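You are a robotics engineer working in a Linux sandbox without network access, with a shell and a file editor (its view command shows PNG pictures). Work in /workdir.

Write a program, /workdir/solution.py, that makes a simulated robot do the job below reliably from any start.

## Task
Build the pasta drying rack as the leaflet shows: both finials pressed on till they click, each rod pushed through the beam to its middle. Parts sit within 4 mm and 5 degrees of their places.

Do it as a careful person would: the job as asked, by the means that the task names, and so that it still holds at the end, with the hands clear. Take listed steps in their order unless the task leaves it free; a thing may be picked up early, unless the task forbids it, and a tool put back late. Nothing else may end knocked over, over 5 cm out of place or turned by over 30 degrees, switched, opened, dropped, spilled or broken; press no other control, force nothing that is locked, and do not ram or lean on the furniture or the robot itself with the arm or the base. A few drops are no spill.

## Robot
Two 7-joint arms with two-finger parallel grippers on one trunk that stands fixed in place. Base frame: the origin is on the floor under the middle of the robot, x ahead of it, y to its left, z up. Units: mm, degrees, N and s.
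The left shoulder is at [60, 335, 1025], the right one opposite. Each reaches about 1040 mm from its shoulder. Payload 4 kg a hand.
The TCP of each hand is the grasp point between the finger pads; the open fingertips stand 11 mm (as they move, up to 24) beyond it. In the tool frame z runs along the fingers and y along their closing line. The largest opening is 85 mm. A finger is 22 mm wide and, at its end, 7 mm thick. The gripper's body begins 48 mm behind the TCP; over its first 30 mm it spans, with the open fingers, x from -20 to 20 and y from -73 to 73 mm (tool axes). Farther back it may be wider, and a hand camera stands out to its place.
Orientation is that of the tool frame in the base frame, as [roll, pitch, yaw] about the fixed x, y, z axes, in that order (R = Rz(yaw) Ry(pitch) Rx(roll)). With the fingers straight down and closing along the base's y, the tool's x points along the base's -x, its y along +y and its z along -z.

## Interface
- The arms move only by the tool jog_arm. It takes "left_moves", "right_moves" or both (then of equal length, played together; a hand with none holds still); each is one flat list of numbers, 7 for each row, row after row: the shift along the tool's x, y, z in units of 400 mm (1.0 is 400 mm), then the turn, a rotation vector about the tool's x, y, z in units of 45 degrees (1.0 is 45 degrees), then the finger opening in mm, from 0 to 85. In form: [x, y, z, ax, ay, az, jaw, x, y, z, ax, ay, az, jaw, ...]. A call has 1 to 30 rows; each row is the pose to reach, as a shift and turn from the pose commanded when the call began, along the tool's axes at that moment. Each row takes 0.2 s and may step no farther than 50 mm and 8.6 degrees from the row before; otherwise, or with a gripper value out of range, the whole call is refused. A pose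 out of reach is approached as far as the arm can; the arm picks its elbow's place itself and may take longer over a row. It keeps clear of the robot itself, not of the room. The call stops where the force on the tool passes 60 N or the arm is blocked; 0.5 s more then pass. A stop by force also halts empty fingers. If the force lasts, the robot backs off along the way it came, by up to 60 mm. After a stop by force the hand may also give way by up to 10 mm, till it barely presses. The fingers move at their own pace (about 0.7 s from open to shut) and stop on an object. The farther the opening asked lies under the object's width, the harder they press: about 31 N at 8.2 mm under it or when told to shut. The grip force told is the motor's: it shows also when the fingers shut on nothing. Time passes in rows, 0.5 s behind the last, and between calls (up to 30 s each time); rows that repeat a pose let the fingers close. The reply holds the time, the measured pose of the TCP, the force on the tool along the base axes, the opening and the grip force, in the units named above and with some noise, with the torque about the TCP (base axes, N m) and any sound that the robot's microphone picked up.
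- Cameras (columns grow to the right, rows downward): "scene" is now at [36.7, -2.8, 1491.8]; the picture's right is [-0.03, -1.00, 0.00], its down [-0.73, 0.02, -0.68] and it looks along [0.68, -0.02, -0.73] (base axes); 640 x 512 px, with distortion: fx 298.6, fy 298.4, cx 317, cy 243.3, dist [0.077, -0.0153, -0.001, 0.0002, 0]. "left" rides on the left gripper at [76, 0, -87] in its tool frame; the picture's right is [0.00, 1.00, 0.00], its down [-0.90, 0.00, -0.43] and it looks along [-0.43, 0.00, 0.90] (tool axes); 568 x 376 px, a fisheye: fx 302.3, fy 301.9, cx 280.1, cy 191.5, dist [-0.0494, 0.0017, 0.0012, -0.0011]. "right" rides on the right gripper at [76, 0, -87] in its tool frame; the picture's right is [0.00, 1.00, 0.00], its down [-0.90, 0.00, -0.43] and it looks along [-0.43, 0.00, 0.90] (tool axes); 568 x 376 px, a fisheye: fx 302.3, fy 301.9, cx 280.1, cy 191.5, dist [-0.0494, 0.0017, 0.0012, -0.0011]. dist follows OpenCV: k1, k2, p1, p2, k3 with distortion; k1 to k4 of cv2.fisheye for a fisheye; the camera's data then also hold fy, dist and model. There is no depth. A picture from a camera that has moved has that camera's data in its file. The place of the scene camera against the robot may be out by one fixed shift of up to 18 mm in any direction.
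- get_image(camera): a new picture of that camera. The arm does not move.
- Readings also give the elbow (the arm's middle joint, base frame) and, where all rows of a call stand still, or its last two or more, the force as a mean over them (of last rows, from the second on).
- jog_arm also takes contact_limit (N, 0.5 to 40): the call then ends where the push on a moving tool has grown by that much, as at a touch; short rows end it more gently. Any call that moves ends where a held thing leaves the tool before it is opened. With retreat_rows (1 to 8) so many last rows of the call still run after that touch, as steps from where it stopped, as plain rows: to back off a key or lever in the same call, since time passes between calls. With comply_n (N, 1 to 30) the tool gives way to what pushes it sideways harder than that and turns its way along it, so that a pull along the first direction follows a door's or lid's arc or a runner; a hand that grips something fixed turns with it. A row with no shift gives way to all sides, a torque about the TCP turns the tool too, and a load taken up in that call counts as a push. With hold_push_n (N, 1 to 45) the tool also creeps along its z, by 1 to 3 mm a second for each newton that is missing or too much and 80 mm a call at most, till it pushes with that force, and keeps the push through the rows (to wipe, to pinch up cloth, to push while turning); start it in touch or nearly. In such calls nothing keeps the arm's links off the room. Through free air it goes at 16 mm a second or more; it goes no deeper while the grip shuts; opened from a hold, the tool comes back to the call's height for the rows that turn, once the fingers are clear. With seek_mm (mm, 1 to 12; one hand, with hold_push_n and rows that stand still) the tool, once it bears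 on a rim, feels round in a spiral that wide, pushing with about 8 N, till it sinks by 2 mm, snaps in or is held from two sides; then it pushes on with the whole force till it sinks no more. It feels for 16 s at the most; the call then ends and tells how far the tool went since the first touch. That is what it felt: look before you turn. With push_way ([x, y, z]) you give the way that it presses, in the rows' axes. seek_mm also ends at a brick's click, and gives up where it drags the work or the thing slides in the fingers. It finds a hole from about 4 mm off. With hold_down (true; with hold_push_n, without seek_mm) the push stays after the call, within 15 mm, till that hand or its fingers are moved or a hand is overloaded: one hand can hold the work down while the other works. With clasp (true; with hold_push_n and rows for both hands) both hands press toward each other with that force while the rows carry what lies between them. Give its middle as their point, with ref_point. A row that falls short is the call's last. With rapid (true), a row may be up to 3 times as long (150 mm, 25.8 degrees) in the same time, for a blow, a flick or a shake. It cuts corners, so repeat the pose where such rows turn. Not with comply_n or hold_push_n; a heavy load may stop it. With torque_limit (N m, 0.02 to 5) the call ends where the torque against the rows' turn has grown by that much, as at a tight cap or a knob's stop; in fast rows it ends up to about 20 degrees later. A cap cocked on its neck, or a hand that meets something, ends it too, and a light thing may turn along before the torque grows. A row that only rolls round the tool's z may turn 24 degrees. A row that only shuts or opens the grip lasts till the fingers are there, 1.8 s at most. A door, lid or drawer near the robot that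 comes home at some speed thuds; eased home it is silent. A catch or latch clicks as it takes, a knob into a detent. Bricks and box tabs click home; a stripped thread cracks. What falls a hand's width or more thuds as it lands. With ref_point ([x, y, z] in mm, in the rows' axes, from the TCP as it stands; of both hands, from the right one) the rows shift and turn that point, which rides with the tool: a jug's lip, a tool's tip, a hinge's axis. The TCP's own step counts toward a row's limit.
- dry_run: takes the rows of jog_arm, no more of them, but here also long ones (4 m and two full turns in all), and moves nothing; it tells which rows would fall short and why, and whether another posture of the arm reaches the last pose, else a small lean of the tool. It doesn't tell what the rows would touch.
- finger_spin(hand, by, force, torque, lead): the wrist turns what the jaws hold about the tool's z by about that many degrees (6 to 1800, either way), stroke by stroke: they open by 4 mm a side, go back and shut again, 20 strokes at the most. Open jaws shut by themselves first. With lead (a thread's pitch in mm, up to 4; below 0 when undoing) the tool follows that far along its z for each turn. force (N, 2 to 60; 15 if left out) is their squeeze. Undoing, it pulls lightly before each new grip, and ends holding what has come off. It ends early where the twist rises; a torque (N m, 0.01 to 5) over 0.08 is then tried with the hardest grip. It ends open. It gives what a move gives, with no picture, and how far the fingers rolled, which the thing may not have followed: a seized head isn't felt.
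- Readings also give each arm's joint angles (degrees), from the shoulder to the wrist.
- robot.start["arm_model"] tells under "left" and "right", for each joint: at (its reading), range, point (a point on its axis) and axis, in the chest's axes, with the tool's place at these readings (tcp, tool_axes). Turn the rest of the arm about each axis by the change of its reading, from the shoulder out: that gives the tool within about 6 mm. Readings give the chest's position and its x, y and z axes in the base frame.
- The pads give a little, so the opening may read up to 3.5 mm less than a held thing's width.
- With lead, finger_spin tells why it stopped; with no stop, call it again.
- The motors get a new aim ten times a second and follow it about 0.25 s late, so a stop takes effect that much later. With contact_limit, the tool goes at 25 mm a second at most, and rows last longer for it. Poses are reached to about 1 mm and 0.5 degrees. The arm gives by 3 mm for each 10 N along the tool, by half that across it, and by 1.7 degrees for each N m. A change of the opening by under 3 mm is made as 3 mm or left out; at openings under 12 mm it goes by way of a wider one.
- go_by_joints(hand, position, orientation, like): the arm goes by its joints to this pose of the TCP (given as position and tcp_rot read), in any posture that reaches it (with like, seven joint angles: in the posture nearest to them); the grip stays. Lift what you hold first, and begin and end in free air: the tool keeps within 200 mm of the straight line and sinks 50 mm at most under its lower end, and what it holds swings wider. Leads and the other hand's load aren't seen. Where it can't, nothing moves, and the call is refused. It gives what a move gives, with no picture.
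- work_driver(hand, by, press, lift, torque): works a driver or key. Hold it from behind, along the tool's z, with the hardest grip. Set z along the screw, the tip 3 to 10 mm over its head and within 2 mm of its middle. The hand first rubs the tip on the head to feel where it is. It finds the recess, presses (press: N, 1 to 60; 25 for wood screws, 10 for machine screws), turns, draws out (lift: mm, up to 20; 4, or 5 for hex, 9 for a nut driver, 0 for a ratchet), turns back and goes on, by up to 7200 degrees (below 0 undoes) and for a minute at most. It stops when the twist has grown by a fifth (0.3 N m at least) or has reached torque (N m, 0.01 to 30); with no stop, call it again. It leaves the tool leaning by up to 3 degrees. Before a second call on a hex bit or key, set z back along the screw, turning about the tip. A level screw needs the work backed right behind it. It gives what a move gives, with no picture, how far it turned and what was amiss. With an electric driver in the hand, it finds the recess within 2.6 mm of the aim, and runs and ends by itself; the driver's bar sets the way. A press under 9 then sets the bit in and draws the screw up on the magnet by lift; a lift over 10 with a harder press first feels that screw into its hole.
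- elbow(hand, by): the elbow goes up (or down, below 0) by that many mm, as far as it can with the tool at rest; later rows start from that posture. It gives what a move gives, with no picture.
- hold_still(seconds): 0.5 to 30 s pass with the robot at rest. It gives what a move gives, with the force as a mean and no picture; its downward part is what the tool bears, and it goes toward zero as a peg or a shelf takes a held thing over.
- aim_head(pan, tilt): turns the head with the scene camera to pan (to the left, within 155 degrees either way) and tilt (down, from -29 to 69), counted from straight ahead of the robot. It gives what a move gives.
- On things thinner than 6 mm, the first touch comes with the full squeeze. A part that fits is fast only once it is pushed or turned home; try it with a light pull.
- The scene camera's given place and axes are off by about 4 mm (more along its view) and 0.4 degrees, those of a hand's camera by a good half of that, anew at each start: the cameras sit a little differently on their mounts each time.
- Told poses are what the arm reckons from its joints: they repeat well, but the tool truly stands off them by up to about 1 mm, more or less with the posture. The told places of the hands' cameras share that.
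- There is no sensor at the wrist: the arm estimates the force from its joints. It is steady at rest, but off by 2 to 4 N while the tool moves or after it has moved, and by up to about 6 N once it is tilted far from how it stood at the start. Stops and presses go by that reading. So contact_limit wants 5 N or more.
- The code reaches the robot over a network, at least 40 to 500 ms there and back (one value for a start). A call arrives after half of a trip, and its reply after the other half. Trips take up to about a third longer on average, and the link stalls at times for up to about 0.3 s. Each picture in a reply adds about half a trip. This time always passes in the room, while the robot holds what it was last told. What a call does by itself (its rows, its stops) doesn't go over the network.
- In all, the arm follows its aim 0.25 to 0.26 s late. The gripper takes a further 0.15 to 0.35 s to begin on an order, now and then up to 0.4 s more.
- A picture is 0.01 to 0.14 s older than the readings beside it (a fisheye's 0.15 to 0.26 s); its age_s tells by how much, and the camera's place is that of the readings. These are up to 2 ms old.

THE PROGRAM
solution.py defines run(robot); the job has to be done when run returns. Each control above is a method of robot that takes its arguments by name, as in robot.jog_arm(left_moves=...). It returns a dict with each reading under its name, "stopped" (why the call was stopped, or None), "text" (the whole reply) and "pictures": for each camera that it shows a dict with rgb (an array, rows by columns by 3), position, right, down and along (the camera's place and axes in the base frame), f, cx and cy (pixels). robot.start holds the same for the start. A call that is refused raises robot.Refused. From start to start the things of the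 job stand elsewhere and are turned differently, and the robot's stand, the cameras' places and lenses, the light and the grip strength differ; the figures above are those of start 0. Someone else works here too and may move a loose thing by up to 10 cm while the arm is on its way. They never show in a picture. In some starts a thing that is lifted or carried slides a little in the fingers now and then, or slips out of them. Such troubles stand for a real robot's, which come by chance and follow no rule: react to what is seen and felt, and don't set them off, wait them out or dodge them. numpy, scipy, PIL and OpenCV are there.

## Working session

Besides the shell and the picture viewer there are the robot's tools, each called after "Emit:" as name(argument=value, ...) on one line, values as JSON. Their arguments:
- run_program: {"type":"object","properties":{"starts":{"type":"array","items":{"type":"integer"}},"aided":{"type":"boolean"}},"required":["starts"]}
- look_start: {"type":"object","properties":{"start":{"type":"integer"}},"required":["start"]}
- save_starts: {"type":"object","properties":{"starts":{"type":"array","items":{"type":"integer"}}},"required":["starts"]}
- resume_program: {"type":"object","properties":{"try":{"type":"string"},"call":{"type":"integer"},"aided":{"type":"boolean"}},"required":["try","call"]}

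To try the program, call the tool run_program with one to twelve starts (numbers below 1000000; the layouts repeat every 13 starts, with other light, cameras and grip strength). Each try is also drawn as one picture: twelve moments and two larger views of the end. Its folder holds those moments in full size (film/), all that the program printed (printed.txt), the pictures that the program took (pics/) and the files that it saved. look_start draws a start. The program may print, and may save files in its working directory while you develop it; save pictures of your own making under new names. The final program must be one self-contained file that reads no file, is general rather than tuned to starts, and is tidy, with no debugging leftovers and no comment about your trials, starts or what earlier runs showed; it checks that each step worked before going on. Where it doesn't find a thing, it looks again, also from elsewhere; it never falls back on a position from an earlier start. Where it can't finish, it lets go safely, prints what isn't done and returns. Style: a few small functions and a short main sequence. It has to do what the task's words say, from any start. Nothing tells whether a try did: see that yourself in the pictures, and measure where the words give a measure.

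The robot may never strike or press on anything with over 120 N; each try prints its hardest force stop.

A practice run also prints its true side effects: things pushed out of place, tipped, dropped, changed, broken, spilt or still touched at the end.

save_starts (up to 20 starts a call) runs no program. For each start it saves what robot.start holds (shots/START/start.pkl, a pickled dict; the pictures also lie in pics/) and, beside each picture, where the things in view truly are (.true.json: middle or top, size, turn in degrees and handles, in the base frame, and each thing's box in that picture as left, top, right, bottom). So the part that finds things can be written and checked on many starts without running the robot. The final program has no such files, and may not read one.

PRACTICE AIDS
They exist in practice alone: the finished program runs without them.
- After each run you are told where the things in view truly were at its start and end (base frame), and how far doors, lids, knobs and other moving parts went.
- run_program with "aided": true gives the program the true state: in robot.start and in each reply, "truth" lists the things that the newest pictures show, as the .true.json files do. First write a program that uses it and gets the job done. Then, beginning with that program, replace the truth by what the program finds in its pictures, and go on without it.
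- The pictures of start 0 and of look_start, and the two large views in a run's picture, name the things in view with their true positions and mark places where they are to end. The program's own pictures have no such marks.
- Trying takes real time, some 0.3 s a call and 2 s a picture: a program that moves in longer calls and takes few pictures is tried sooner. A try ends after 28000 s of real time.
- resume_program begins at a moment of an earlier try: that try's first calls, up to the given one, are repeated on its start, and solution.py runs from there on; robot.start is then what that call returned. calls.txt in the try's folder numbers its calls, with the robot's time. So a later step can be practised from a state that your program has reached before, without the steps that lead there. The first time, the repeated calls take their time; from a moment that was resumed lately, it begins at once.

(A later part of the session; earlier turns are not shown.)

```bash
cd /workdir; ls; ls dev; wc -l dev/*.py; cat dev/mk.sh dev/lg.sh
```

```text
dev
pics
runs
shots
solution.py
start0
act.py
ba.pkl
cam.py
core.py
dbg.py
e1.py
e10.py
e11.py
e12.py
e2.py
e3.py
e4.py
e5.py
e6.py
e7.py
e8.py
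e9.py
exp.py
h.py
job.py
kin.py
lay.py
lg.sh
lib0.py
mk.sh
mont.py
mount0.pkl
o1.txt
o2.txt
old
parts.py
pk.py
t1.py
t10.py
t11.py
t12.py
t13.py
t14.py
t15.py
t16.py
t17.py
t18.py
t2.py
t3.py
t4.py
t5.py
t6.py
t7.py
t8.py
t9.py
vision.py
   348 dev/act.py
    46 dev/cam.py
   256 dev/core.py
    62 dev/dbg.py
    24 dev/e1.py
     5 dev/e10.py
     7 dev/e11.py
    20 dev/e12.py
    24 dev/e2.py
    21 dev/e3.py
    57 dev/e4.py
    22 dev/e5.py
    20 dev/e6.py
    39 dev/e7.py
    14 dev/e8.py
    15 dev/e9.py
    29 dev/exp.py
    39 dev/h.py
   213 dev/job.py
    46 dev/kin.py
    14 dev/lay.py
    47 dev/lib0.py
    11 dev/mont.py
    88 dev/parts.py
    12 dev/pk.py
    16 dev/t1.py
    30 dev/t10.py
    12 dev/t11.py
    10 dev/t12.py
    14 dev/t13.py
    13 dev/t14.py
    10 dev/t15.py
     9 dev/t16.py
    48 dev/t17.py
    10 dev/t18.py
    23 dev/t2.py
    11 dev/t3.py
    30 dev/t4.py
    12 dev/t5.py
    32 dev/t6.py
    49 dev/t7.py
    13 dev/t8.py
    19 dev/t9.py
   180 dev/vision.py
  2020 total
#!/bin/sh
cd /workdir/dev && cat core.py parts.py vision.py job.py act.py dbg.py ${1:+$1.py} > ../solution.py
#!/bin/sh
# lg.sh run from to : compact log between STEP numbers
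awk -v a="$2" -v b="$3" '/^STEP/{s=$2} s!=""&&s>=a&&s<=b' /workdir/runs/$1/log.txt | grep -v ' gbj \|look v' | sed 's/ q\[[^]]*\]//; s/, /,/g; s/  */ /g' | cut -c1-${4:-170}
```

```bash
cd /workdir/dev; cat core.py parts.py
```

```text
from functools import lru_cache, partial
from types import SimpleNamespace

import cv2
import numpy as np
from scipy import linalg, ndimage
from scipy.spatial import ConvexHull
from scipy.spatial.transform import Rotation

X, Y, Z = np.eye(3)
RNG = np.random.default_rng(0)
TABLE_Z = 740.0


class Trouble(Exception):
    """A step did not come off."""


# ---------------------------------------------------------------- poses (4 x 4 matrices, mm and degrees)

def unit(v):
    return np.asarray(v, float) / np.linalg.norm(v, axis=-1, keepdims=True)


def heading(angle):
    return np.array([np.cos(np.radians(angle)), np.sin(np.radians(angle)), 0])


def pose(at=(0, 0, 0), turn=(0, 0, 0)):
    T = np.eye(4)
    T[:3, :3], T[:3, 3] = Rotation.from_rotvec(turn, degrees=True).as_matrix(), at
    return T


def frame(at, z, x):
    T, y = pose(at), unit(np.cross(z, x))
    T[:3, :3] = np.column_stack([np.cross(y, unit(z)), y, unit(z)])
    return T


def inv(T):
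    return np.linalg.inv(T)


def apply(T, points):
    return np.asarray(points, float) @ T[:3, :3].T + T[:3, 3]


def turn_of(T):
    return Rotation.from_matrix(T[:3, :3]).as_rotvec(degrees=True)


def apart(A, B):
    """The distance and the angle between two poses."""
    return np.linalg.norm(A[:3, 3] - B[:3, 3]), np.linalg.norm(turn_of(inv(A) @ B))


def box(T, size):
    return inv(T), np.asarray(size, float) / 2


def stick(a, b, width):
    return box(frame((a + b) / 2, b - a, (1, 2, 3)), (width, width, np.linalg.norm(b - a)))


def distance(points, boxes):
    """Distance of each point from each box."""
    T, half = map(np.array, zip(*boxes))
    local = (points @ T[:, :3, :3].reshape(-1, 3).T).reshape(*points.shape[:-1], -1, 3) + T[:, :3, 3]
    out = np.abs(local) - half
    return np.linalg.norm(np.maximum(out, 0), axis=-1) + np.minimum(out.max(-1), 0)


# ---------------------------------------------------------------- an arm: its model, planning and moves

LINK_STEPS = np.linspace(0, 1, 7)[1:]
WRIST_BALLS = np.array([(0, 0, -255, 52), (0, 0, -205, 48), (0, 0, -160, 46), (0, 0, -118, 46), (70, 24, -152, 28),
                        (70, -24, -152, 28), (-45, 0, -100, 24), (81, 0, -98, 23)], float)
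FINGER_BALLS = np.array([(0, s * y, z, r) for s in (1, -1) for y, z, r in ((42, -65, 36), (48, -28, 30), (25, 5, 30))])
USUAL_ANGLES = np.transpose([(-90, 90), (0, 80), (-110, 110), (30, 130), (-170, 170), (-100, 100), (-170, 170)])


def effort(a, b):
    """How far apart postures are, the joints near the shoulder counting most."""
    return np.linalg.norm(np.subtract(a, b) * (3, 3, 2, 2, 1, 1, 0.5), axis=-1)


class Arm:
    """One arm.  part: what it holds, at the pose `held` in the tool frame.  stand: its posture while the other works.
    exits: the poses by which it can back out of where it is, last first."""

    def __init__(self, robot, side):
        self.robot, self.side, self.part, self.jaw, self.exits, self.heard = robot, side, None, 85.0, [], ""
        model, chest = robot.start["arm_model"][side], np.array(robot.start["chest position"])
        self.zero, self.range = np.array(model["at"]), np.array(model["range"])
        self.points, self.axes = chest + model["point"], unit(model["axis"])
        self.tool = frame(chest + model["tcp"], model["tool_axes"][2], model["tool_axes"][0])
        self.read(robot.start)

    def read(self, reply):
        at, rot, self.force, self.width, self.q = (
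            np.array(reply[f"{self.side}_{key}"], float) for key in ("position", "tcp_rot", "force", "width", "joint angles"))
        self.pose, self.reply = pose(at, Rotation.from_euler("xyz", rot, degrees=True).as_rotvec(degrees=True)), reply
        self.heard += str(reply.get("heard", ""))
        if self.part:
            self.part.pose = self.pose @ self.held
            if self.width < min(self.part.kind.size) - 6:
                self.part = None
                raise Trouble(f"the {self.side} hand has lost its part")

    def forward(self, q):
        """Tool place and axes, and the joints' places and axes, for rows of joint angles."""
        R, shift, points, axes = np.tile(np.eye(3), (len(q), 1, 1)), np.zeros((len(q), 3)), [], []
        for point, axis, angle in zip(self.points, self.axes, np.radians(q - self.zero).T):
            points.append(R @ point + shift)
            axes.append(R @ axis)
            R = R @ Rotation.from_rotvec(np.outer(angle, axis)).as_matrix()
            shift = points[-1] - R @ point
        return R @ self.tool[:3, 3] + shift, R @ self.tool[:3, :3], np.stack(points, 1), np.stack(axes, 1)

    def solve(self, T, q, steps):
        """Damped least squares from each row of q toward the tool pose T; gives the angles and what is left."""
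        for _ in range(steps):
            at, R, points, axes = self.forward(q)
            miss = np.hstack([T[:3, 3] - at, 300 * Rotation.from_matrix(T[:3, :3] @ R.transpose(0, 2, 1)).as_rotvec()])
            J = np.concatenate([np.cross(axes, at[:, None] - points), 300 * axes], 2)
            step = np.degrees(J @ np.linalg.solve(J.transpose(0, 2, 1) @ J + 300 * np.eye(6), miss[..., None]))[..., 0]
            q = np.clip(q + step / np.maximum(1, np.abs(step).max(1, keepdims=True) / 30), *self.range.T)
        return q, np.linalg.norm(miss, axis=1)

    def balls(self, q, hand=True):
        """Balls that hold the arm, with or without its fingers and load, for rows of joint angles."""
        at, R, points, _ = self.forward(q)
        local = np.vstack([WRIST_BALLS, FINGER_BALLS]) if hand else WRIST_BALLS
        if hand and self.part:
            size = np.array(self.part.kind.size)
            line = np.outer(np.linspace(-0.5, 0.5, 12), size - size.min())
            local = np.vstack([local, np.column_stack([apply(self.held, line), np.full(12, 0.7 * size.min())])])
        links = [points[:, a, None] + LINK_STEPS[:, None] * (points[:, b] - points[:, a])[:, None] for a, b in ((1, 3), (3, 5))]
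        centres = np.concatenate(links + [at[:, None] + local[:, :3] @ R.transpose(0, 2, 1)], 1)
        return centres, np.concatenate([np.full(6, 65), np.full(6, 58), local[:, 3]])

    def room(self, q, boxes, other, hand=True):
        """Free room in mm from the arm to each box and to the other arm in a posture, for rows of joint angles."""
        centres, radii = self.balls(q, hand)
        (others,), other_radii = self.other.balls(other[None], hand)
        between = (np.linalg.norm(centres[:, :, None] - others, axis=-1) - other_radii).min(-1) - 10
        return (np.dstack([distance(centres, boxes), between]) - radii[:, None]).min(1)

    def posture(self, poses, boxes):
        """Cost and joint angles of the best posture at poses[0] from which straight moves reach the other poses."""
        if not all(250 < np.linalg.norm(apply(T, -310 * Z) - self.points[1]) < 735 for T in poses):
            return np.inf, None
        first, miss = self.solve(poses[0], np.vstack([self.q, RNG.uniform(*USUAL_ANGLES, (70, 7))]), 22)
        first = q = first[miss < 1]
        if not len(q):
            return np.inf, None
        room, slack = self.room(q, boxes, self.other.stand).min(1), np.full(len(q), 30.0)
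        for T in poses:
            q, miss = self.solve(T, q, 6)
            room = np.minimum(room, self.room(q, boxes, self.other.stand, hand=False).min(1) + 5)
            slack = np.minimum(slack, np.minimum(q - self.range[:, 0], self.range[:, 1] - q).min(1) - 99 * (miss > 1))
        cost = 0.06 * np.abs(first - self.q).sum(1) + 0.1 * (30 - slack) ** 2 + 0.02 * np.maximum(45 - room, 0) ** 2
        cost += 0.03 * np.maximum(1250 - self.forward(q)[2][:, 3, 2], 0)
        between = self.room(np.linspace(self.q, first, 6).reshape(-1, 7), boxes, self.other.stand).min(1).reshape(6, -1)
        cost += (between[0].clip(max=10) - between.min(0)).clip(0, 60)
        cost[(slack < 10) | (room < 12)] = np.inf
        return cost.min(), first[cost.argmin()]

    def route(self, goal, boxes):
        """Postures from here to goal, joined by free straight ways in joint space (two random trees, then short cuts)."""
        ends = np.array([self.q, goal])
        tight = self.room(ends, boxes, self.other.q).clip(max=10) - 4

        def advance(a, b):
            q = np.linspace(a, b, int(effort(a, b) / 5) + 2)
            need = (tight + 0.3 * np.linalg.norm(q[:, None] - ends, axis=-1, keepdims=True)).min(1).clip(max=30)
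            free = (self.room(q, boxes, self.other.q) >= need).all(1)
            return b if free.all() else q[int(0.8 * free.argmin())]

        trees, target = ([[ends[0]]], [[ends[1]]]), ends[1]
        for attempt in range(1500):
            for tree in trees[::(-1) ** attempt]:
                way = tree[effort(np.array([way[-1] for way in tree]), target).argmin()]
                aim, target = target, advance(way[-1], target)
                tree.append(way + [target])
            if target is aim:
                break
            target = ends[0] + RNG.uniform() * (ends[1] - ends[0]) + RNG.normal(0, min(12 + attempt / 10, 45), 7)
            target = target.clip(self.range[:, 0] + 10, self.range[:, 1] - 10)
            target[3] = max(target[3], 30)
        else:
            raise Trouble(f"the {self.side} arm finds no free way")
        way = trees[0][-1] + trees[1][-1][-2::-1]
        for attempt in range(120):
            i, k = np.sort(RNG.choice(len(way) - 1, 2))
            a, b = (way[n] + share * (way[n + 1] - way[n]) for n, share in zip((i, k), RNG.uniform(-0.5, 1.5, 2).clip(0, 1)))
            short = way[:i + 1] + [a, b] + way[k + 1:]
            short = np.array([way[0]] + [q for before, q in zip(short, short[1:]) if effort(before, q) > 0.01])
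            if i < k and (effort(short[1:], short[:-1]) + 15).sum() < (effort(way[1:], way[:-1]) + 15).sum() and advance(a, b) is b:
                way = list(short)
        return way

    def travel(self, goal, boxes):
        """Go through free air to these joint angles."""
        for attempt in range(6):
            way = self.route(goal, boxes)
            try:
                for a, b in zip(way, way[1:]):
                    pieces = int(np.abs((b - a) / (50, 50, 60, 60, 90, 70, 180)).max()) + 1 + attempt
                    for q in np.linspace(a, b, pieces + 1)[1:]:
                        self.swing(q)
                return
            except self.robot.Refused:
                continue
        raise Trouble(f"the {self.side} arm finds no way")

    def swing(self, q):
        (at,), (R,), _, _ = self.forward(q[None])
        rot = Rotation.from_matrix(R).as_euler("xyz", degrees=True)
        self.read(self.robot.go_by_joints(hand=self.side, position=at.tolist(), orientation=rot.tolist(), like=q.tolist()))
        if self.reply["stopped"]:
            raise Trouble(self.reply["stopped"])

    def move(self, T=None, jaw=None, step=30.0, rest=0, **options):
        """Straight move to T; true if it was not stopped."""
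        way = np.eye(4) if T is None else inv(self.pose) @ T
        row = np.concatenate([way[:3, 3] / 400, turn_of(way) / 45])
        count = int(max(np.linalg.norm(row[:3]) * 400 / step, np.linalg.norm(row[3:]) * 45 / 7)) + 1
        self.jaw = self.jaw if jaw is None else float(jaw)
        shares = np.concatenate([np.linspace(0, 1, min(count, 30 - rest) + 1)[1:], np.ones(rest)])
        rows = [float(v) for share in shares for v in (*row * share, self.jaw)]
        self.read(self.robot.jog_arm(**{self.side + "_moves": rows}, **options))
        return not self.reply["stopped"]

    def go(self, T, **options):
        """A straight move that has to arrive."""
        if not self.move(T, **options) or apart(T, self.pose)[0] > 4:
            raise Trouble(f"the {self.side} hand was held up: {self.reply['stopped']}")

    def grasp(self, part, T):
        """Shut the fingers on a part for which T is the tool's pose."""
        opening = self.jaw
        self.move(jaw=0)
        if abs(self.width - min(part.kind.size)) > 4.5:
            self.release(opening)
            raise Trouble(f"the fingers missed the {part.kind.name}")
        self.part, self.held = part, inv(T) @ part.pose

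    def release(self, opening):
        self.part = None
        self.move(jaw=opening)

    def back_out(self):
        while self.exits:
            self.move(self.exits.pop(), step=15)


# ---------------------------------------------------------------- shapes: convex solids, in each part's own frame

class Solid:
    """A convex body: its faces, and marks along its edges with the two faces that meet there."""

    def __init__(self, corners, hides=True):
        hull, marks = ConvexHull(corners), []
        self.corners, self.hides, self.faces = hull.points, hides, np.unique(hull.equations.round(5), axis=0)
        for i, k in np.ndindex(hull.neighbors.shape):
            one, two = hull.equations[[i, hull.neighbors[i, k]], :3]
            if i < hull.neighbors[i, k] and one @ two < 0.9999:
                a, b = hull.points[np.delete(hull.simplices[i], k)]
                count = int(np.linalg.norm(b - a) / 4) + 1
                marks += [(a + (b - a) * (n + 0.5) / count, (b - a) / count, one, two) for n in range(count)]
        self.marks = np.array(marks)

    def covers(self, eye, points):
        """Which of the points this body hides from the eye."""
        start = self.faces[:, :3] @ eye + self.faces[:, 3] + 0.3
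        change = (points - eye) @ self.faces[:, :3].T
        share = -start / np.where(change == 0, 1e-9, change)
        return np.where(change < 0, share, 0).max(1) < np.where(change >= 0, share, 1).min(1).clip(max=1)


def block(at, size, hides=True):
    return Solid(np.add(at, (np.array(list(np.ndindex(2, 2, 2))) - 0.5) * size), hides)


def lathe(at, axis, profile, hides=True):
    """A turned body from pairs of (place along the axis, diameter)."""
    rings = [d / 2 * heading(angle) + h * Z for h, d in profile for angle in range(0, 360, 15)]
    return Solid(apply(frame(at, axis, Y), rings), hides)


@lru_cache
def fingers(opening):
    tip = 11 + 13 * np.sqrt(1 - min(opening / 86, 1) ** 2)
    return [block((0, side * (opening / 2 + np.mean(y)), tip + np.mean(z)), (2 * x, np.ptp(y), np.ptp(z))) for side in (1, -1)
            for x, y, z in ((11, (0, 7), (-40, 0)), (9, (7, 13), (-40, -6)), (16, (3, 24), (-62, -40)), (19, (14, 48), (-70, -44)))]


PAD = ((11.9, 43.65, -25), (11.9, 43.65, 6.5), (7.4, 43.45, 12.8), (-7.6, 42.75, 11.2), (-10.6, 42.65, 8.2), (-10.6, 42.65, -26.5))
OPEN_PADS = SimpleNamespace(solids=[Solid([(x, side * (y + t), z) for x, y, z in PAD for t in (0, 0.02)]) for side in (1, -1)])


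# ---------------------------------------------------------------- the parts of the rack
#
# lying: the pose in which it lies on the table, its length along x.  lead: the axis along which the hand leans.
# flips, turns: the turns that leave it the same, for taking it up and for seating it.
# grips: (place along lead, lean of the hand, cost).  way, gap: how and from how far it goes into its seat.

SPAN, HOLES = 150.0, 33.0 * np.arange(3.5, -4, -1)
BASE = SimpleNamespace(
    name="base", size=(110, 350, 27), lying=pose((0, 0, 13.5), -90 * Z),
    solids=[block((0, 0, 1.2), (109.6, 350, 24.6))] + [block((0, y, 13.5), (19, 19, 0.02), False) for y in (SPAN, -SPAN)])
UPRIGHT = SimpleNamespace(
    name="upright", size=(28, 28, 215), lying=frame((0, 0, 14), -X, -Z), lead=-Z, way=-Z, gap=29, off=60,
    solids=[block((0, 0, -11.5), (27.9, 27.9, 150)), block((0, 0, -97), (18, 18, 21)),
            lathe((0, 0, 63.5), Z, ((0, 12), (41.5, 12), (44, 8)))],
    flips=[0 * Z], turns=[angle * Z for angle in (0, 90, -90)], grips=[(-15, 45, 0), (-15, 32, 15), (-20, 55, 15), (-35, 15, 50)])
BEAM = SimpleNamespace(
    name="beam", size=(28, 350, 30), lying=pose((0, 0, 15), 90 * Z), lead=-Y, way=-Z, gap=54, off=110,
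    solids=[block((0, 0, 0), (28, 350, 30))] + [lathe((0, y, 0), X, ((-14, 12.6), (14, 12.6)), False) for y in HOLES]
    + [lathe((0, y, 0), Z, ((-15, 13), (15, 13)), False) for y in (SPAN, -SPAN)],
    flips=[0 * Z, 180 * Z], turns=[0 * Z, 180 * Z], grips=[(-10, 45, 0), (-10, 30, 15), (-10, 10, 30)])
FINIAL = SimpleNamespace(
    name="finial", size=(28, 28, 28), lying=pose((0, 0, 14)), lead=X, way=-Z, gap=22, off=60,
    solids=[lathe((0, 0, 0), Z, ((-14, 23), (-7, 27.4), (0, 28.3), (6, 26.8), (12.6, 21)))],
    flips=[angle * Z for angle in range(0, 360, 20)], turns=[angle * Z for angle in range(-80, 81, 20)],
    grips=[(0, 35, 0), (0, 48, 15), (0, 20, 20)])
ROD = SimpleNamespace(
    name="rod", size=(200, 12, 12), lying=pose((0, 0, 16)), lead=X, way=X, gap=124, off=60,
    solids=[lathe((0, 0, 0), X, ((-99.6, 9.5), (-98.1, 12), (98.1, 12), (99.6, 9.5)))],
    flips=[0 * Z, 180 * Z], turns=[angle * X for angle in (0, 15, -15, 30, -30)],
    grips=[(-72, 54, 0), (-72, 47, 15), (54, 45, 60), (55, 25, 60), (57, 8, 70)])

# The leaflet's steps in order, each with its seat in the base's frame (x away from the robot, y along the base).
STEPS = ([(UPRIGHT, pose((0, y, 100))) for y in (SPAN, -SPAN)] + [(BEAM, pose((0, 0, 178.5)))]
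         + [(FINIAL, pose((0, y, 207.5))) for y in (SPAN, -SPAN)] + [(ROD, pose((0, y, 178.5))) for y in HOLES])


class Part:
    """A part, its pose, and its seat once it is built in."""

    def __init__(self, kind, at, seat=None):
        self.kind, self.pose, self.seat = kind, at, seat
```

```bash
cd /workdir/dev; cat vision.py
```

```text
# ---------------------------------------------------------------- pictures

CELL = 2.5
LYING = (4, 4, 1, 0.2, 0.2, 2)


class View:
    """A picture with its camera; `parts` lists what is known to hide things in it."""

    def __init__(self, picture, mount=np.eye(4), parts=()):
        self.rgb = cv2.GaussianBlur(picture["rgb"].astype(np.float32), (0, 0), 0.6)
        self.pose = frame(picture["position"], picture["along"], picture["right"]) @ mount
        self.focal, self.middle = np.array([picture["f"], picture["fy"]]), np.array([picture["cx"], picture["cy"]])
        self.dist, self.fisheye, self.parts = picture["dist"], picture["model"] == "fisheye", parts

    def pixels(self, points):
        p, k = apply(inv(self.pose), points), self.dist
        radius = np.hypot(p[..., :1], p[..., 1:2]) + 1e-9
        angle, way = np.arctan2(radius, p[..., 2:]), p[..., :2] / radius
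        if self.fisheye:
            flat = way * angle * np.polyval([*k[::-1], 1], angle ** 2)
        else:
            r, slant = np.tan(np.minimum(angle, 1.1)), np.array([k[3], k[2]])
            flat = way * r * np.polyval([k[4], k[1], k[0], 1], r * r) + r * r * (slant + 2 * way * (way @ slant)[..., None])
        return np.where(angle < 0.98, flat * self.focal + self.middle, -999)

    def colours(self, pixels):
        """Colours at these pixels; not a number outside the picture."""
        return cv2.remap(self.rgb, pixels.astype(np.float32), None, cv2.INTER_LINEAR, borderValue=(np.nan,) * 3)

    def tints(self, grid):
        """Redness, yellowness and brightness (as logarithms) at a grid of points."""
        red, green, blue = np.log(self.colours(self.pixels(grid)) + 8).transpose(2, 0, 1)
        return np.array([red - green, green - blue, red])

    def outline(self, part, T):
        """The visible edge marks of a part at pose T: their places and their steps along the edge."""
        marks = np.concatenate([solid.marks for solid in part.kind.solids])
        sight = unit(apply(inv(T), self.pose[:3, 3]) - marks[:, 0])
        facing = np.einsum("nij,nj->ni", marks[:, 2:], sight)
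        sharp = np.einsum("ni,ni->n", marks[:, 2], marks[:, 3]) < 0.3
        marks = marks[(facing.prod(1) < 0) | (sharp & (facing.min(1) > 0.15))]
        points = apply(T, marks[:, 0])
        seen = np.isfinite(self.colours(self.pixels(points)[None])[0, :, 0])
        for other in [Part(part.kind, T)] + [other for other in self.parts if other is not part]:
            eye, local = apply(inv(other.pose), self.pose[:3, 3]), apply(inv(other.pose), points)
            for solid in other.kind.solids:
                if solid.hides:
                    seen &= ~solid.covers(eye, local)
        return points[seen], marks[seen, 1] @ T[:3, :3].T

    def edges(self, points, steps, reach):
        """Edge strength along each mark's normal, in half pixels from -reach to reach; and the normals."""
        at = self.pixels(points)
        along = unit(self.pixels(points + 0.01 * steps) - at + 1e-9)
        normal = along[:, ::-1] * (1, -1)
        line = at[:, None] + np.arange(-reach - 0.5, reach + 1, 0.5)[:, None] * normal[:, None]
        colour = np.mean([self.colours(line + side * along[:, None]) for side in (-1.5, 0, 1.5)], 0)
        change = (colour[:, 2:] - colour[:, :-2]) @ np.array([(0.33, 3, 0), (0.33, -3, 1.5), (0.33, 0, -1.5)])
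        return np.nan_to_num(np.linalg.norm(change, axis=-1)), normal

    def fit(self, part, slack, pivot=None):
        """The pose near a part's own at which its edges match the picture, and the share of them that do.

        slack: how far it may be off (mm and degrees) along and about the axes of pivot."""
        pivot = pose(part.pose[:3, 3]) if pivot is None else pivot
        slack, change, local = np.array(slack, float), np.zeros(6), inv(pivot) @ part.pose
        nudges = [pivot @ pose(*nudge.reshape(2, 3)) @ inv(pivot) for nudge in 0.01 * np.eye(6)]
        for turn, reach in enumerate((40, 12, 3, 3, 3, 3, 3, 3)):
            points, steps = self.outline(part, pivot @ pose(*change.reshape(2, 3)) @ local)
            if len(points) < 12:
                return part.pose, 0.0
            at, (strength, normal) = self.pixels(points), self.edges(points, steps, reach)
            slope = np.array([((self.pixels(apply(M, points)) - at) * normal).sum(1) for M in nudges]).T
            slope, prior = np.where(np.abs(slope) < 1, 100 * slope, 0), np.diag(slack ** -2)
            length = np.linalg.norm(self.pixels(points + 0.01 * steps) - at, axis=1).clip(0, 0.05) / 0.05
            known = slope.T * length @ slope + prior
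            worth = length * (slope @ inv(known) * slope).sum(1)
            worth = worth / worth.sum() + length / length.sum()
            if turn < 2:
                change = best_vote(strength, slope, worth / 2, change, slack, slack / (1, 4)[turn])
                continue
            offset, height = nearest_peak(strength)
            weight = length * height / (height + 12) / (1 + (offset / max(3 / turn, 0.5)) ** 2) ** 2
            change = change + np.linalg.solve(slope.T * weight @ slope + prior, slope.T * weight @ offset - prior @ change)
        match = (np.abs(offset) < 1.2) & (height > 6)
        self.weakest = linalg.eigvalsh(slope.T * (length * match) @ slope + prior, known)[0]
        return pivot @ pose(*change.reshape(2, 3)) @ local, np.average(match, weights=worth)


def best_vote(strength, slope, weight, change, slack, spread):
    """Search the changes of a pose, coarse to fine, for the one that puts most marks on an edge."""
    votes, middle = strength / (strength + 15), strength.shape[1] // 2
    trials = change + RNG.normal(0, spread, (2500, 6)) * (np.arange(2500) > 0)[:, None]
    for blur in (5, 3, 2, 1):
        soft = ndimage.gaussian_filter1d(ndimage.maximum_filter1d(votes, blur, axis=1), blur, axis=1)
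        index = (middle + 0.5 + 2 * (trials - change) @ slope.T).clip(0, 2 * middle).astype(int)
        score = soft[np.arange(len(soft)), index] @ weight - 0.004 * ((trials / slack) ** 2).sum(1)
        best, spread = trials[np.argsort(-score)[:30]], spread / 2.5
        trials = np.vstack([best, np.repeat(best, 30, 0) + RNG.normal(0, spread / 2, (900, 6))])
    return best[0]


def nearest_peak(strength):
    """Offset in pixels and height of the edge that each mark most likely belongs to."""
    before, here, after = strength[:, :-2], strength[:, 1:-1], strength[:, 2:]
    offset = (np.arange(here.shape[1]) - here.shape[1] // 2 + (after - before) / (2 * np.maximum(2 * here - before - after, 1e-6))) / 2
    height = here * (here > before) * (here >= after) * (before * after > 0)
    pick = np.arange(len(here)), (height / (1 + offset ** 2 / 2)).argmax(1)
    return np.where(height[pick] > 0, offset[pick], 9), height[pick]


def grid(xs, ys, z):
    return np.stack(np.meshgrid(xs, ys, [z], indexing="ij"), -1)[:, :, 0]


def find_table(views):
    """The frame of the green table: at its front right corner, x across it and y along it."""
    plane, points = grid(np.arange(-400, 1600, 5), np.arange(-1000, 1600, 5), TABLE_Z), []
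    for view in views:
        red, yellow, _ = ndimage.gaussian_filter(view.tints(plane), (0, 1, 1))
        patches, _ = ndimage.label(ndimage.binary_opening((yellow - red > 0.24) & (red < 0), iterations=2))
        points += list(plane[(patches > 0) & (np.bincount(patches.ravel())[patches] > 300)])
    if len(points) < 8000:
        return None
    points = np.array(points)
    yaw = min(np.arange(-80, 80, 0.25), key=lambda angle: np.ptp(points @ heading(angle)))
    local = apply(pose(turn=-yaw * Z), points)
    return pose(turn=yaw * Z) @ pose(local.min(0) * (1, 1, 0)) if abs(np.ptp(local[:, 0]) - 715) < 40 else None


def colour_map(views, plane, red):
    """How much like a red finial, or else like light wood, each point of a plane looks, over all the views."""
    total, weight = 0, 1e-6
    for view in views:
        tints = view.tints(plane)
        green = (tints[0] < np.nanpercentile(tints[0], 30)) & (tints[2] > np.nanpercentile(tints[2], 25))
        redness, yellow, bright = np.nan_to_num(tints - np.median(tints[:, green], 1)[:, None, None], nan=-1)
        likeness = ((redness - yellow - 0.35) / 0.25).clip(0, 1)
        if not red:
            likeness = np.minimum.reduce([(redness - 0.12) / 0.14, yellow / 0.1, (bright + 0.15) / 0.35, 1 - likeness]).clip(0, 1)
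        seen = (bright > -0.8) * (400 / np.linalg.norm(plane - view.pose[:3, 3], axis=-1)) ** 4
        total, weight = total + seen * likeness, weight + seen
    return (total / weight).astype(np.float32)


def footprint(kind, T, shape):
    """A part at pose T as seen from above, on a map with cells of CELL mm."""
    image = np.zeros(shape, np.uint8)
    for solid in kind.solids:
        cv2.fillConvexPoly(image, cv2.convexHull((apply(T, solid.corners)[:, 1::-1] * 16 / CELL).astype(np.int32)), 1, shift=4)
    return image > 0


def search(views, table, kind, count, known):
    """Up to count parts of a kind that lie on the table, apart from the known ones."""
    plane = apply(table, grid(np.arange(0, 600, CELL), np.arange(0, 1250, CELL), TABLE_Z + kind.lying[2, 3] + min(kind.size) / 4))
    image, found = colour_map(views, plane, kind is FINIAL), []
    for part in known:
        if part.pose[2, 3] < TABLE_Z + 40:
            image[ndimage.binary_dilation(footprint(part.kind, inv(table) @ part.pose, image.shape), iterations=2)] = 0
    half, yaws, scores = int(max(kind.size) / 2 / CELL) + 10, range(0, 360 if kind is UPRIGHT else 180, 3), []
    for yaw in yaws:
        inside = footprint(kind, pose((half * CELL, half * CELL, 0), yaw * Z) @ kind.lying, (2 * half + 1,) * 2)
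        ring = np.abs(ndimage.distance_transform_edt(~inside) - 4) < 2.1
        scores.append(cv2.filter2D(image, -1, inside / inside.sum() - ring / ring.sum(), borderType=cv2.BORDER_CONSTANT))
    score, best = np.max(scores, 0), np.argmax(scores, 0)
    for _ in range(count + 5):
        cell = np.unravel_index(score.argmax(), score.shape)
        if len(found) == count or score[cell] < 0.35:
            break
        part = Part(kind, table @ pose((cell[0] * CELL, cell[1] * CELL, TABLE_Z), yaws[best[cell]] * Z) @ kind.lying)
        score[ndimage.binary_dilation(footprint(kind, inv(table) @ part.pose, image.shape), iterations=5)] = 0
        view = max(views, key=lambda view: len(view.outline(part, part.pose)[0]) / np.linalg.norm((view.pose - part.pose)[:3, 3]))
        part.pose, share = view.fit(part, LYING)
        if share > 0.7:
            found.append(part)
    return found
```

```bash
cd /workdir/dev; cat job.py
```

```text
# ---------------------------------------------------------------- the workplace

BRANCHES = (((-399, 52, 1355), (-219, 199, 1267)), ((-345, 36, 1422), (-134, 152, 1455)), ((-345, 36, 1422), (-209, 103, 1626)),
            ((-304, 2, 968), (-132, 120, 935)), ((-304, 2, 968), (-82, 15, 1030)), ((-345, 36, 1422), (-519, -43, 1100)))
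SURVEY = (((230, 910), (230, 590), (230, 270)), ((110, 750), (110, 430), (380, 430), (380, 750)), ((230, 1100), (230, 100)))


def furniture(table):
    """Boxes to keep out of: the table, the wall, the leaflets, other people's things, the plant and the robot's head."""
    zones = ((pose((357, 1300, 640)), (715, 2600, 200)), (pose((800, 1000, 1300)), (300, 3000, 1200)),
             (pose((405, 1450, 740), 20 * Y) @ pose((150, 0, 140)), (300, 2300, 300)), (pose((357, 1900, 800)), (715, 1400, 140)))
    return ([box(table @ T, size) for T, size in zones] + [stick(*apply(table, ends), 50) for ends in BRANCHES]
            + [box(pose((-30, 0, 1200)), (140, 140, 900)), box(pose((0, 0, 1530)), (260, 260, 200))])


def cheapest(options, price, usual=25):
    """Of (cost so far, ...) options, the one for which that cost and price(...) come to the least; with its plan."""
    best = np.inf, None
    for cost, *option in sorted(options, key=lambda option: option[0]):
        if cost + usual < best[0]:
            more, plan = price(*option)
            best = min(best, (cost + more, plan), key=lambda pair: pair[0])
    return best


class Cell:
    """The robot and what it knows of the table: the loose parts, and the built ones from the base on."""

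    def __init__(self, robot):
        self.robot, self.loose, self.built = robot, [], []
        self.arms = left, right = Arm(robot, "left"), Arm(robot, "right")
        left.other, right.other, left.stand, right.stand = right, left, left.q, right.q
        self.table = self.locate_table()
        self.fixed = furniture(self.table)
        for arm in self.arms:
            self.calibrate(arm, robot.start["pictures"][arm.side])
            arm.home = arm.stand = self.resting_posture(arm)

    def locate_table(self):
        views, (pan, tilt) = [View(self.robot.start["pictures"]["scene"])], self.robot.start["head pan, tilt"]
        for turn in (-25, 25, -50):
            self.robot.aim_head(pan=pan + turn, tilt=45)
            self.robot.hold_still(seconds=0.5)
            views.append(View(self.robot.get_image(camera="scene")["pictures"]["scene"]))
            table = find_table(views)
            if table is not None:
                return table
        raise Trouble("the table is not in sight")

    def calibrate(self, arm, picture):
        """Find how the hand's camera sits on its mount, from the open finger pads in its picture."""
        view = View(picture)
        pads, share = view.fit(Part(OPEN_PADS, arm.pose), (3, 3, 3, 0.1, 0.1, 0.1), arm.pose)
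        arm.mount = inv(view.pose) @ arm.pose @ inv(pads) @ view.pose if share > 0.6 else np.eye(4)

    def boxes(self, *but):
        return self.fixed + [box(part.pose, part.kind.size) for part in self.loose + self.built if part not in but]

    def opening(self, T, kind, *but):
        """The opening that leaves the fingers at T most room between a part and its neighbours; and a cost if that is little."""
        def room(play):
            marks = np.concatenate([solid.marks[::2, 0] for solid in fingers(min(kind.size) + 2 * play)])
            return min(play, distance(apply(T, marks), self.boxes(*but)[1:]).min()) + 0.1 * play

        most, play = max((room(play), play) for play in (3, 4, 6, 8))
        return min(kind.size) + 2 * play, np.inf if most < 1.8 else 8 * max(4.4 - most, 0)

    def reach(self, arm, poses):
        cost, q = arm.posture(poses, self.boxes())
        return cost, SimpleNamespace(arm=arm, q=q, poses=poses)

    def travel(self, arm, q):
        """Bring an arm to a posture, once the other one is out of its way."""
        boxes = self.boxes() + [box(self.table @ pose((357, 1300, 740)), (715, 2600, 70))]
        if np.abs(arm.other.q - arm.other.stand).max() > 15:
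            arm.other.travel(arm.other.stand, boxes)
        arm.travel(q, boxes)

    def resting_posture(self, arm):
        """A posture near the arm's own, with the hand on its own side and away from the work."""
        work, options = apply(self.table, (300, 590, 1030)), []
        for shift in grid(range(-300, 201, 100), range(-300, 301, 100), 0).reshape(-1, 3):
            at = arm.pose[:3, 3] * (1, 1, 0) + shift + 1030 * Z
            cost = 0.3 * max(540 - np.linalg.norm(at - work), 0) + 0.15 * max(380 - at[1] * np.sign(arm.points[1, 1]), 0)
            options.append((cost + 0.1 * np.linalg.norm(shift), arm, [frame(at, -Z, arm.pose[:3, 0])]))
        plan = cheapest(options, self.reach)[1]
        return plan.q if plan else arm.q

    def look(self, arm):
        arm.read(self.robot.hold_still(seconds=0.5))
        hands = [Part(SimpleNamespace(solids=fingers(round(float(a.width)))), a.pose) for a in self.arms]
        held = [a.part for a in self.arms if a.part]
        arm.read(self.robot.get_image(camera=arm.side))
        return View(arm.reply["pictures"][arm.side], arm.mount, hands + held + self.loose + self.built)

    def face(self, spot, arms, yaw=0, lean=0):
        """Bring a hand's camera to bear on a spot, from about this way; gives the arm, if any gets there."""
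        options = [(abs(turn) / 3 + abs(tilt - lean) + 0.05 * np.linalg.norm(spot[:3, 3] - arm.points[1]), arm,
                    [spot @ pose(turn=(yaw + turn) * Z) @ pose(turn=-tilt * Y) @ frame((-70, 0, 310), -Z, -X)])
                   for arm in arms for turn in (0, 20, -20, 40, -40, 60, -60) for tilt in (0, 15, 30, 45)]
        plan = cheapest(options, self.reach)[1]
        if plan:
            self.travel(plan.arm, plan.q)
            if plan.arm.jaw and plan.arm.jaw < 85:
                plan.arm.move(jaw=85)
            return plan.arm

    def place_rack(self, T):
        """Note that the base is at T; the built parts go with it."""
        self.rack = T
        for part in self.built:
            part.pose = T @ part.seat

    def survey(self):
        """Look over the table, from more places if need be, until the base and every loose part are found."""
        views, used = [], self.built + [arm.part for arm in self.arms if arm.part]
        for spots in SURVEY:
            for spot in spots:
                arm = self.face(self.table @ pose((*spot, TABLE_Z + 30)), self.arms)
                views += [self.look(arm)] if arm else []
            self.loose, missing = [], 0
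            for base in search(views, self.table, BASE, 1, [])[:1]:
                self.built = self.built or [Part(BASE, base.pose, np.eye(4))]
                self.place_rack(base.pose @ pose(turn=180 * Z * (base.pose[:3, 0] @ self.table[:3, 0] < 0)))
            for kind in (BEAM, UPRIGHT, FINIAL, ROD):
                count = sum(step[0] is kind for step in STEPS) - sum(part.kind is kind for part in used)
                found = search(views, self.table, kind, count, self.loose + self.built)
                self.loose, missing = self.loose + found, missing + count - len(found)
            if self.built and not missing:
                break
        if not self.built:
            raise Trouble("the base is not in sight")


# ---------------------------------------------------------------- choosing part, hand and grip

ROD_STARTED = 95.0


def taking(at, kind, grip):
    """Tool poses for a grip on a part that lies at this pose: arriving, hovering, gripping and lifted."""
    lead, height = unit(at[:3, :3] @ kind.lead * (1, 1, 0)), max(TABLE_Z + 27.5 - at[2, 3], 13.5)
    T = frame(at[:3, 3] + grip[0] * lead + height * Z, -Z, lead) @ pose(turn=grip[1] * Y)
    return [pose(50 * Z) @ T @ pose(-50 * Z), pose(38 * Z) @ T, T, pose(90 * Z) @ T]


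def short_of_home(kind, held):
    """How far before its seat a grip has to leave a part: a rod held by its front can only be started."""
    return ROD_STARTED if kind is ROD and inv(held)[0, 3] > 0 else 0


def seating(kind, held, seat):
    """Tool poses for seating a held part: standing off, before the seat, home, and drawn back."""
    before, home = (seat @ pose(-short * kind.way) @ inv(held) for short in (kind.gap, short_of_home(kind, held)))
    return [before @ pose(-kind.off * Z), before, home, home @ pose(-110 * Z)]


def plan_seating(cell, arm, kind, held, seat):
    def price(turn):
        poses = seating(kind, held, cell.rack @ seat @ pose(turn=turn))
        cost, plan = cell.reach(arm, poses)
        plan.seat = seat @ pose(turn=turn)
        return cost + (cost < np.inf and cell.opening(poses[2], kind)[1]), plan

    return cheapest([(np.linalg.norm(turn) % 180 / 4, turn) for turn in kind.turns], price)


def plan_taking(cell, parts, onward):
    """The best way to take one of the parts, the leftmost for choice; onward(arm, held) tells the cost of what follows."""
    known = {}

    def price(arm, part, at, grip):
        poses = taking(at, part.kind, grip)
        held = inv(poses[2]) @ at
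        key = arm, grip, held[:3, :3].round().tobytes()
        cost, plan = (np.inf, None) if known.get(key) == np.inf else cell.reach(arm, poses)
        if cost == np.inf:
            return cost, None
        if key not in known:
            known[key] = onward(arm, held)
        plan.part, plan.at, plan.grip = part, at, grip
        return cost + known[key] + cell.opening(poses[2], part.kind, part)[1], plan

    return cheapest([(grip[2] - 0.2 * part.pose[:3, 3] @ cell.table[:3, 1], arm, part, part.pose @ pose(turn=flip), grip)
                     for part in parts for arm in cell.arms for flip in part.kind.flips for grip in part.kind.grips], price, 55)[1]


def cross_grip(giver):
    """The pose, in the beam's frame, of the hand that takes it from the giver: across it, on its top and bottom."""
    side = np.sign(giver.points[1, 1])
    return frame((-4 * side, -45, 0), side * X, Y)


def plan_offer(cell, giver, held):
    """The best way to hold the beam out between the hands, rolled so that both come at it from above."""
    roll = pose(turn=45 * Y * np.sign(giver.points[1, 1]))

    def price(at):
        cost, plan = cell.reach(giver, [at @ inv(held), at @ inv(held) @ pose(-90 * Z)])
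        return cost + cell.reach(giver.other, [at @ cross_grip(giver) @ pose(-back * Z) for back in (120, 0)])[0], plan

    return cheapest([(abs(y) / 5 + abs(yaw - 90), pose((x, y, z), yaw * Z) @ roll)
                     for x in (500, 600) for y in (0, 80, -80) for z in (950, 1050) for yaw in (90, 110, 70)], price, 60)


def seating_cost(cell, kind, seat, arm, held):
    """What it costs to seat a part so held; the beam may change hands on the way."""
    cost = plan_seating(cell, arm, kind, held, seat)[0]
    if kind is BEAM and cost == np.inf:
        return 150 + plan_offer(cell, arm, held)[0] + plan_seating(cell, arm.other, kind, inv(cross_grip(arm)), seat)[0]
    return cost
```

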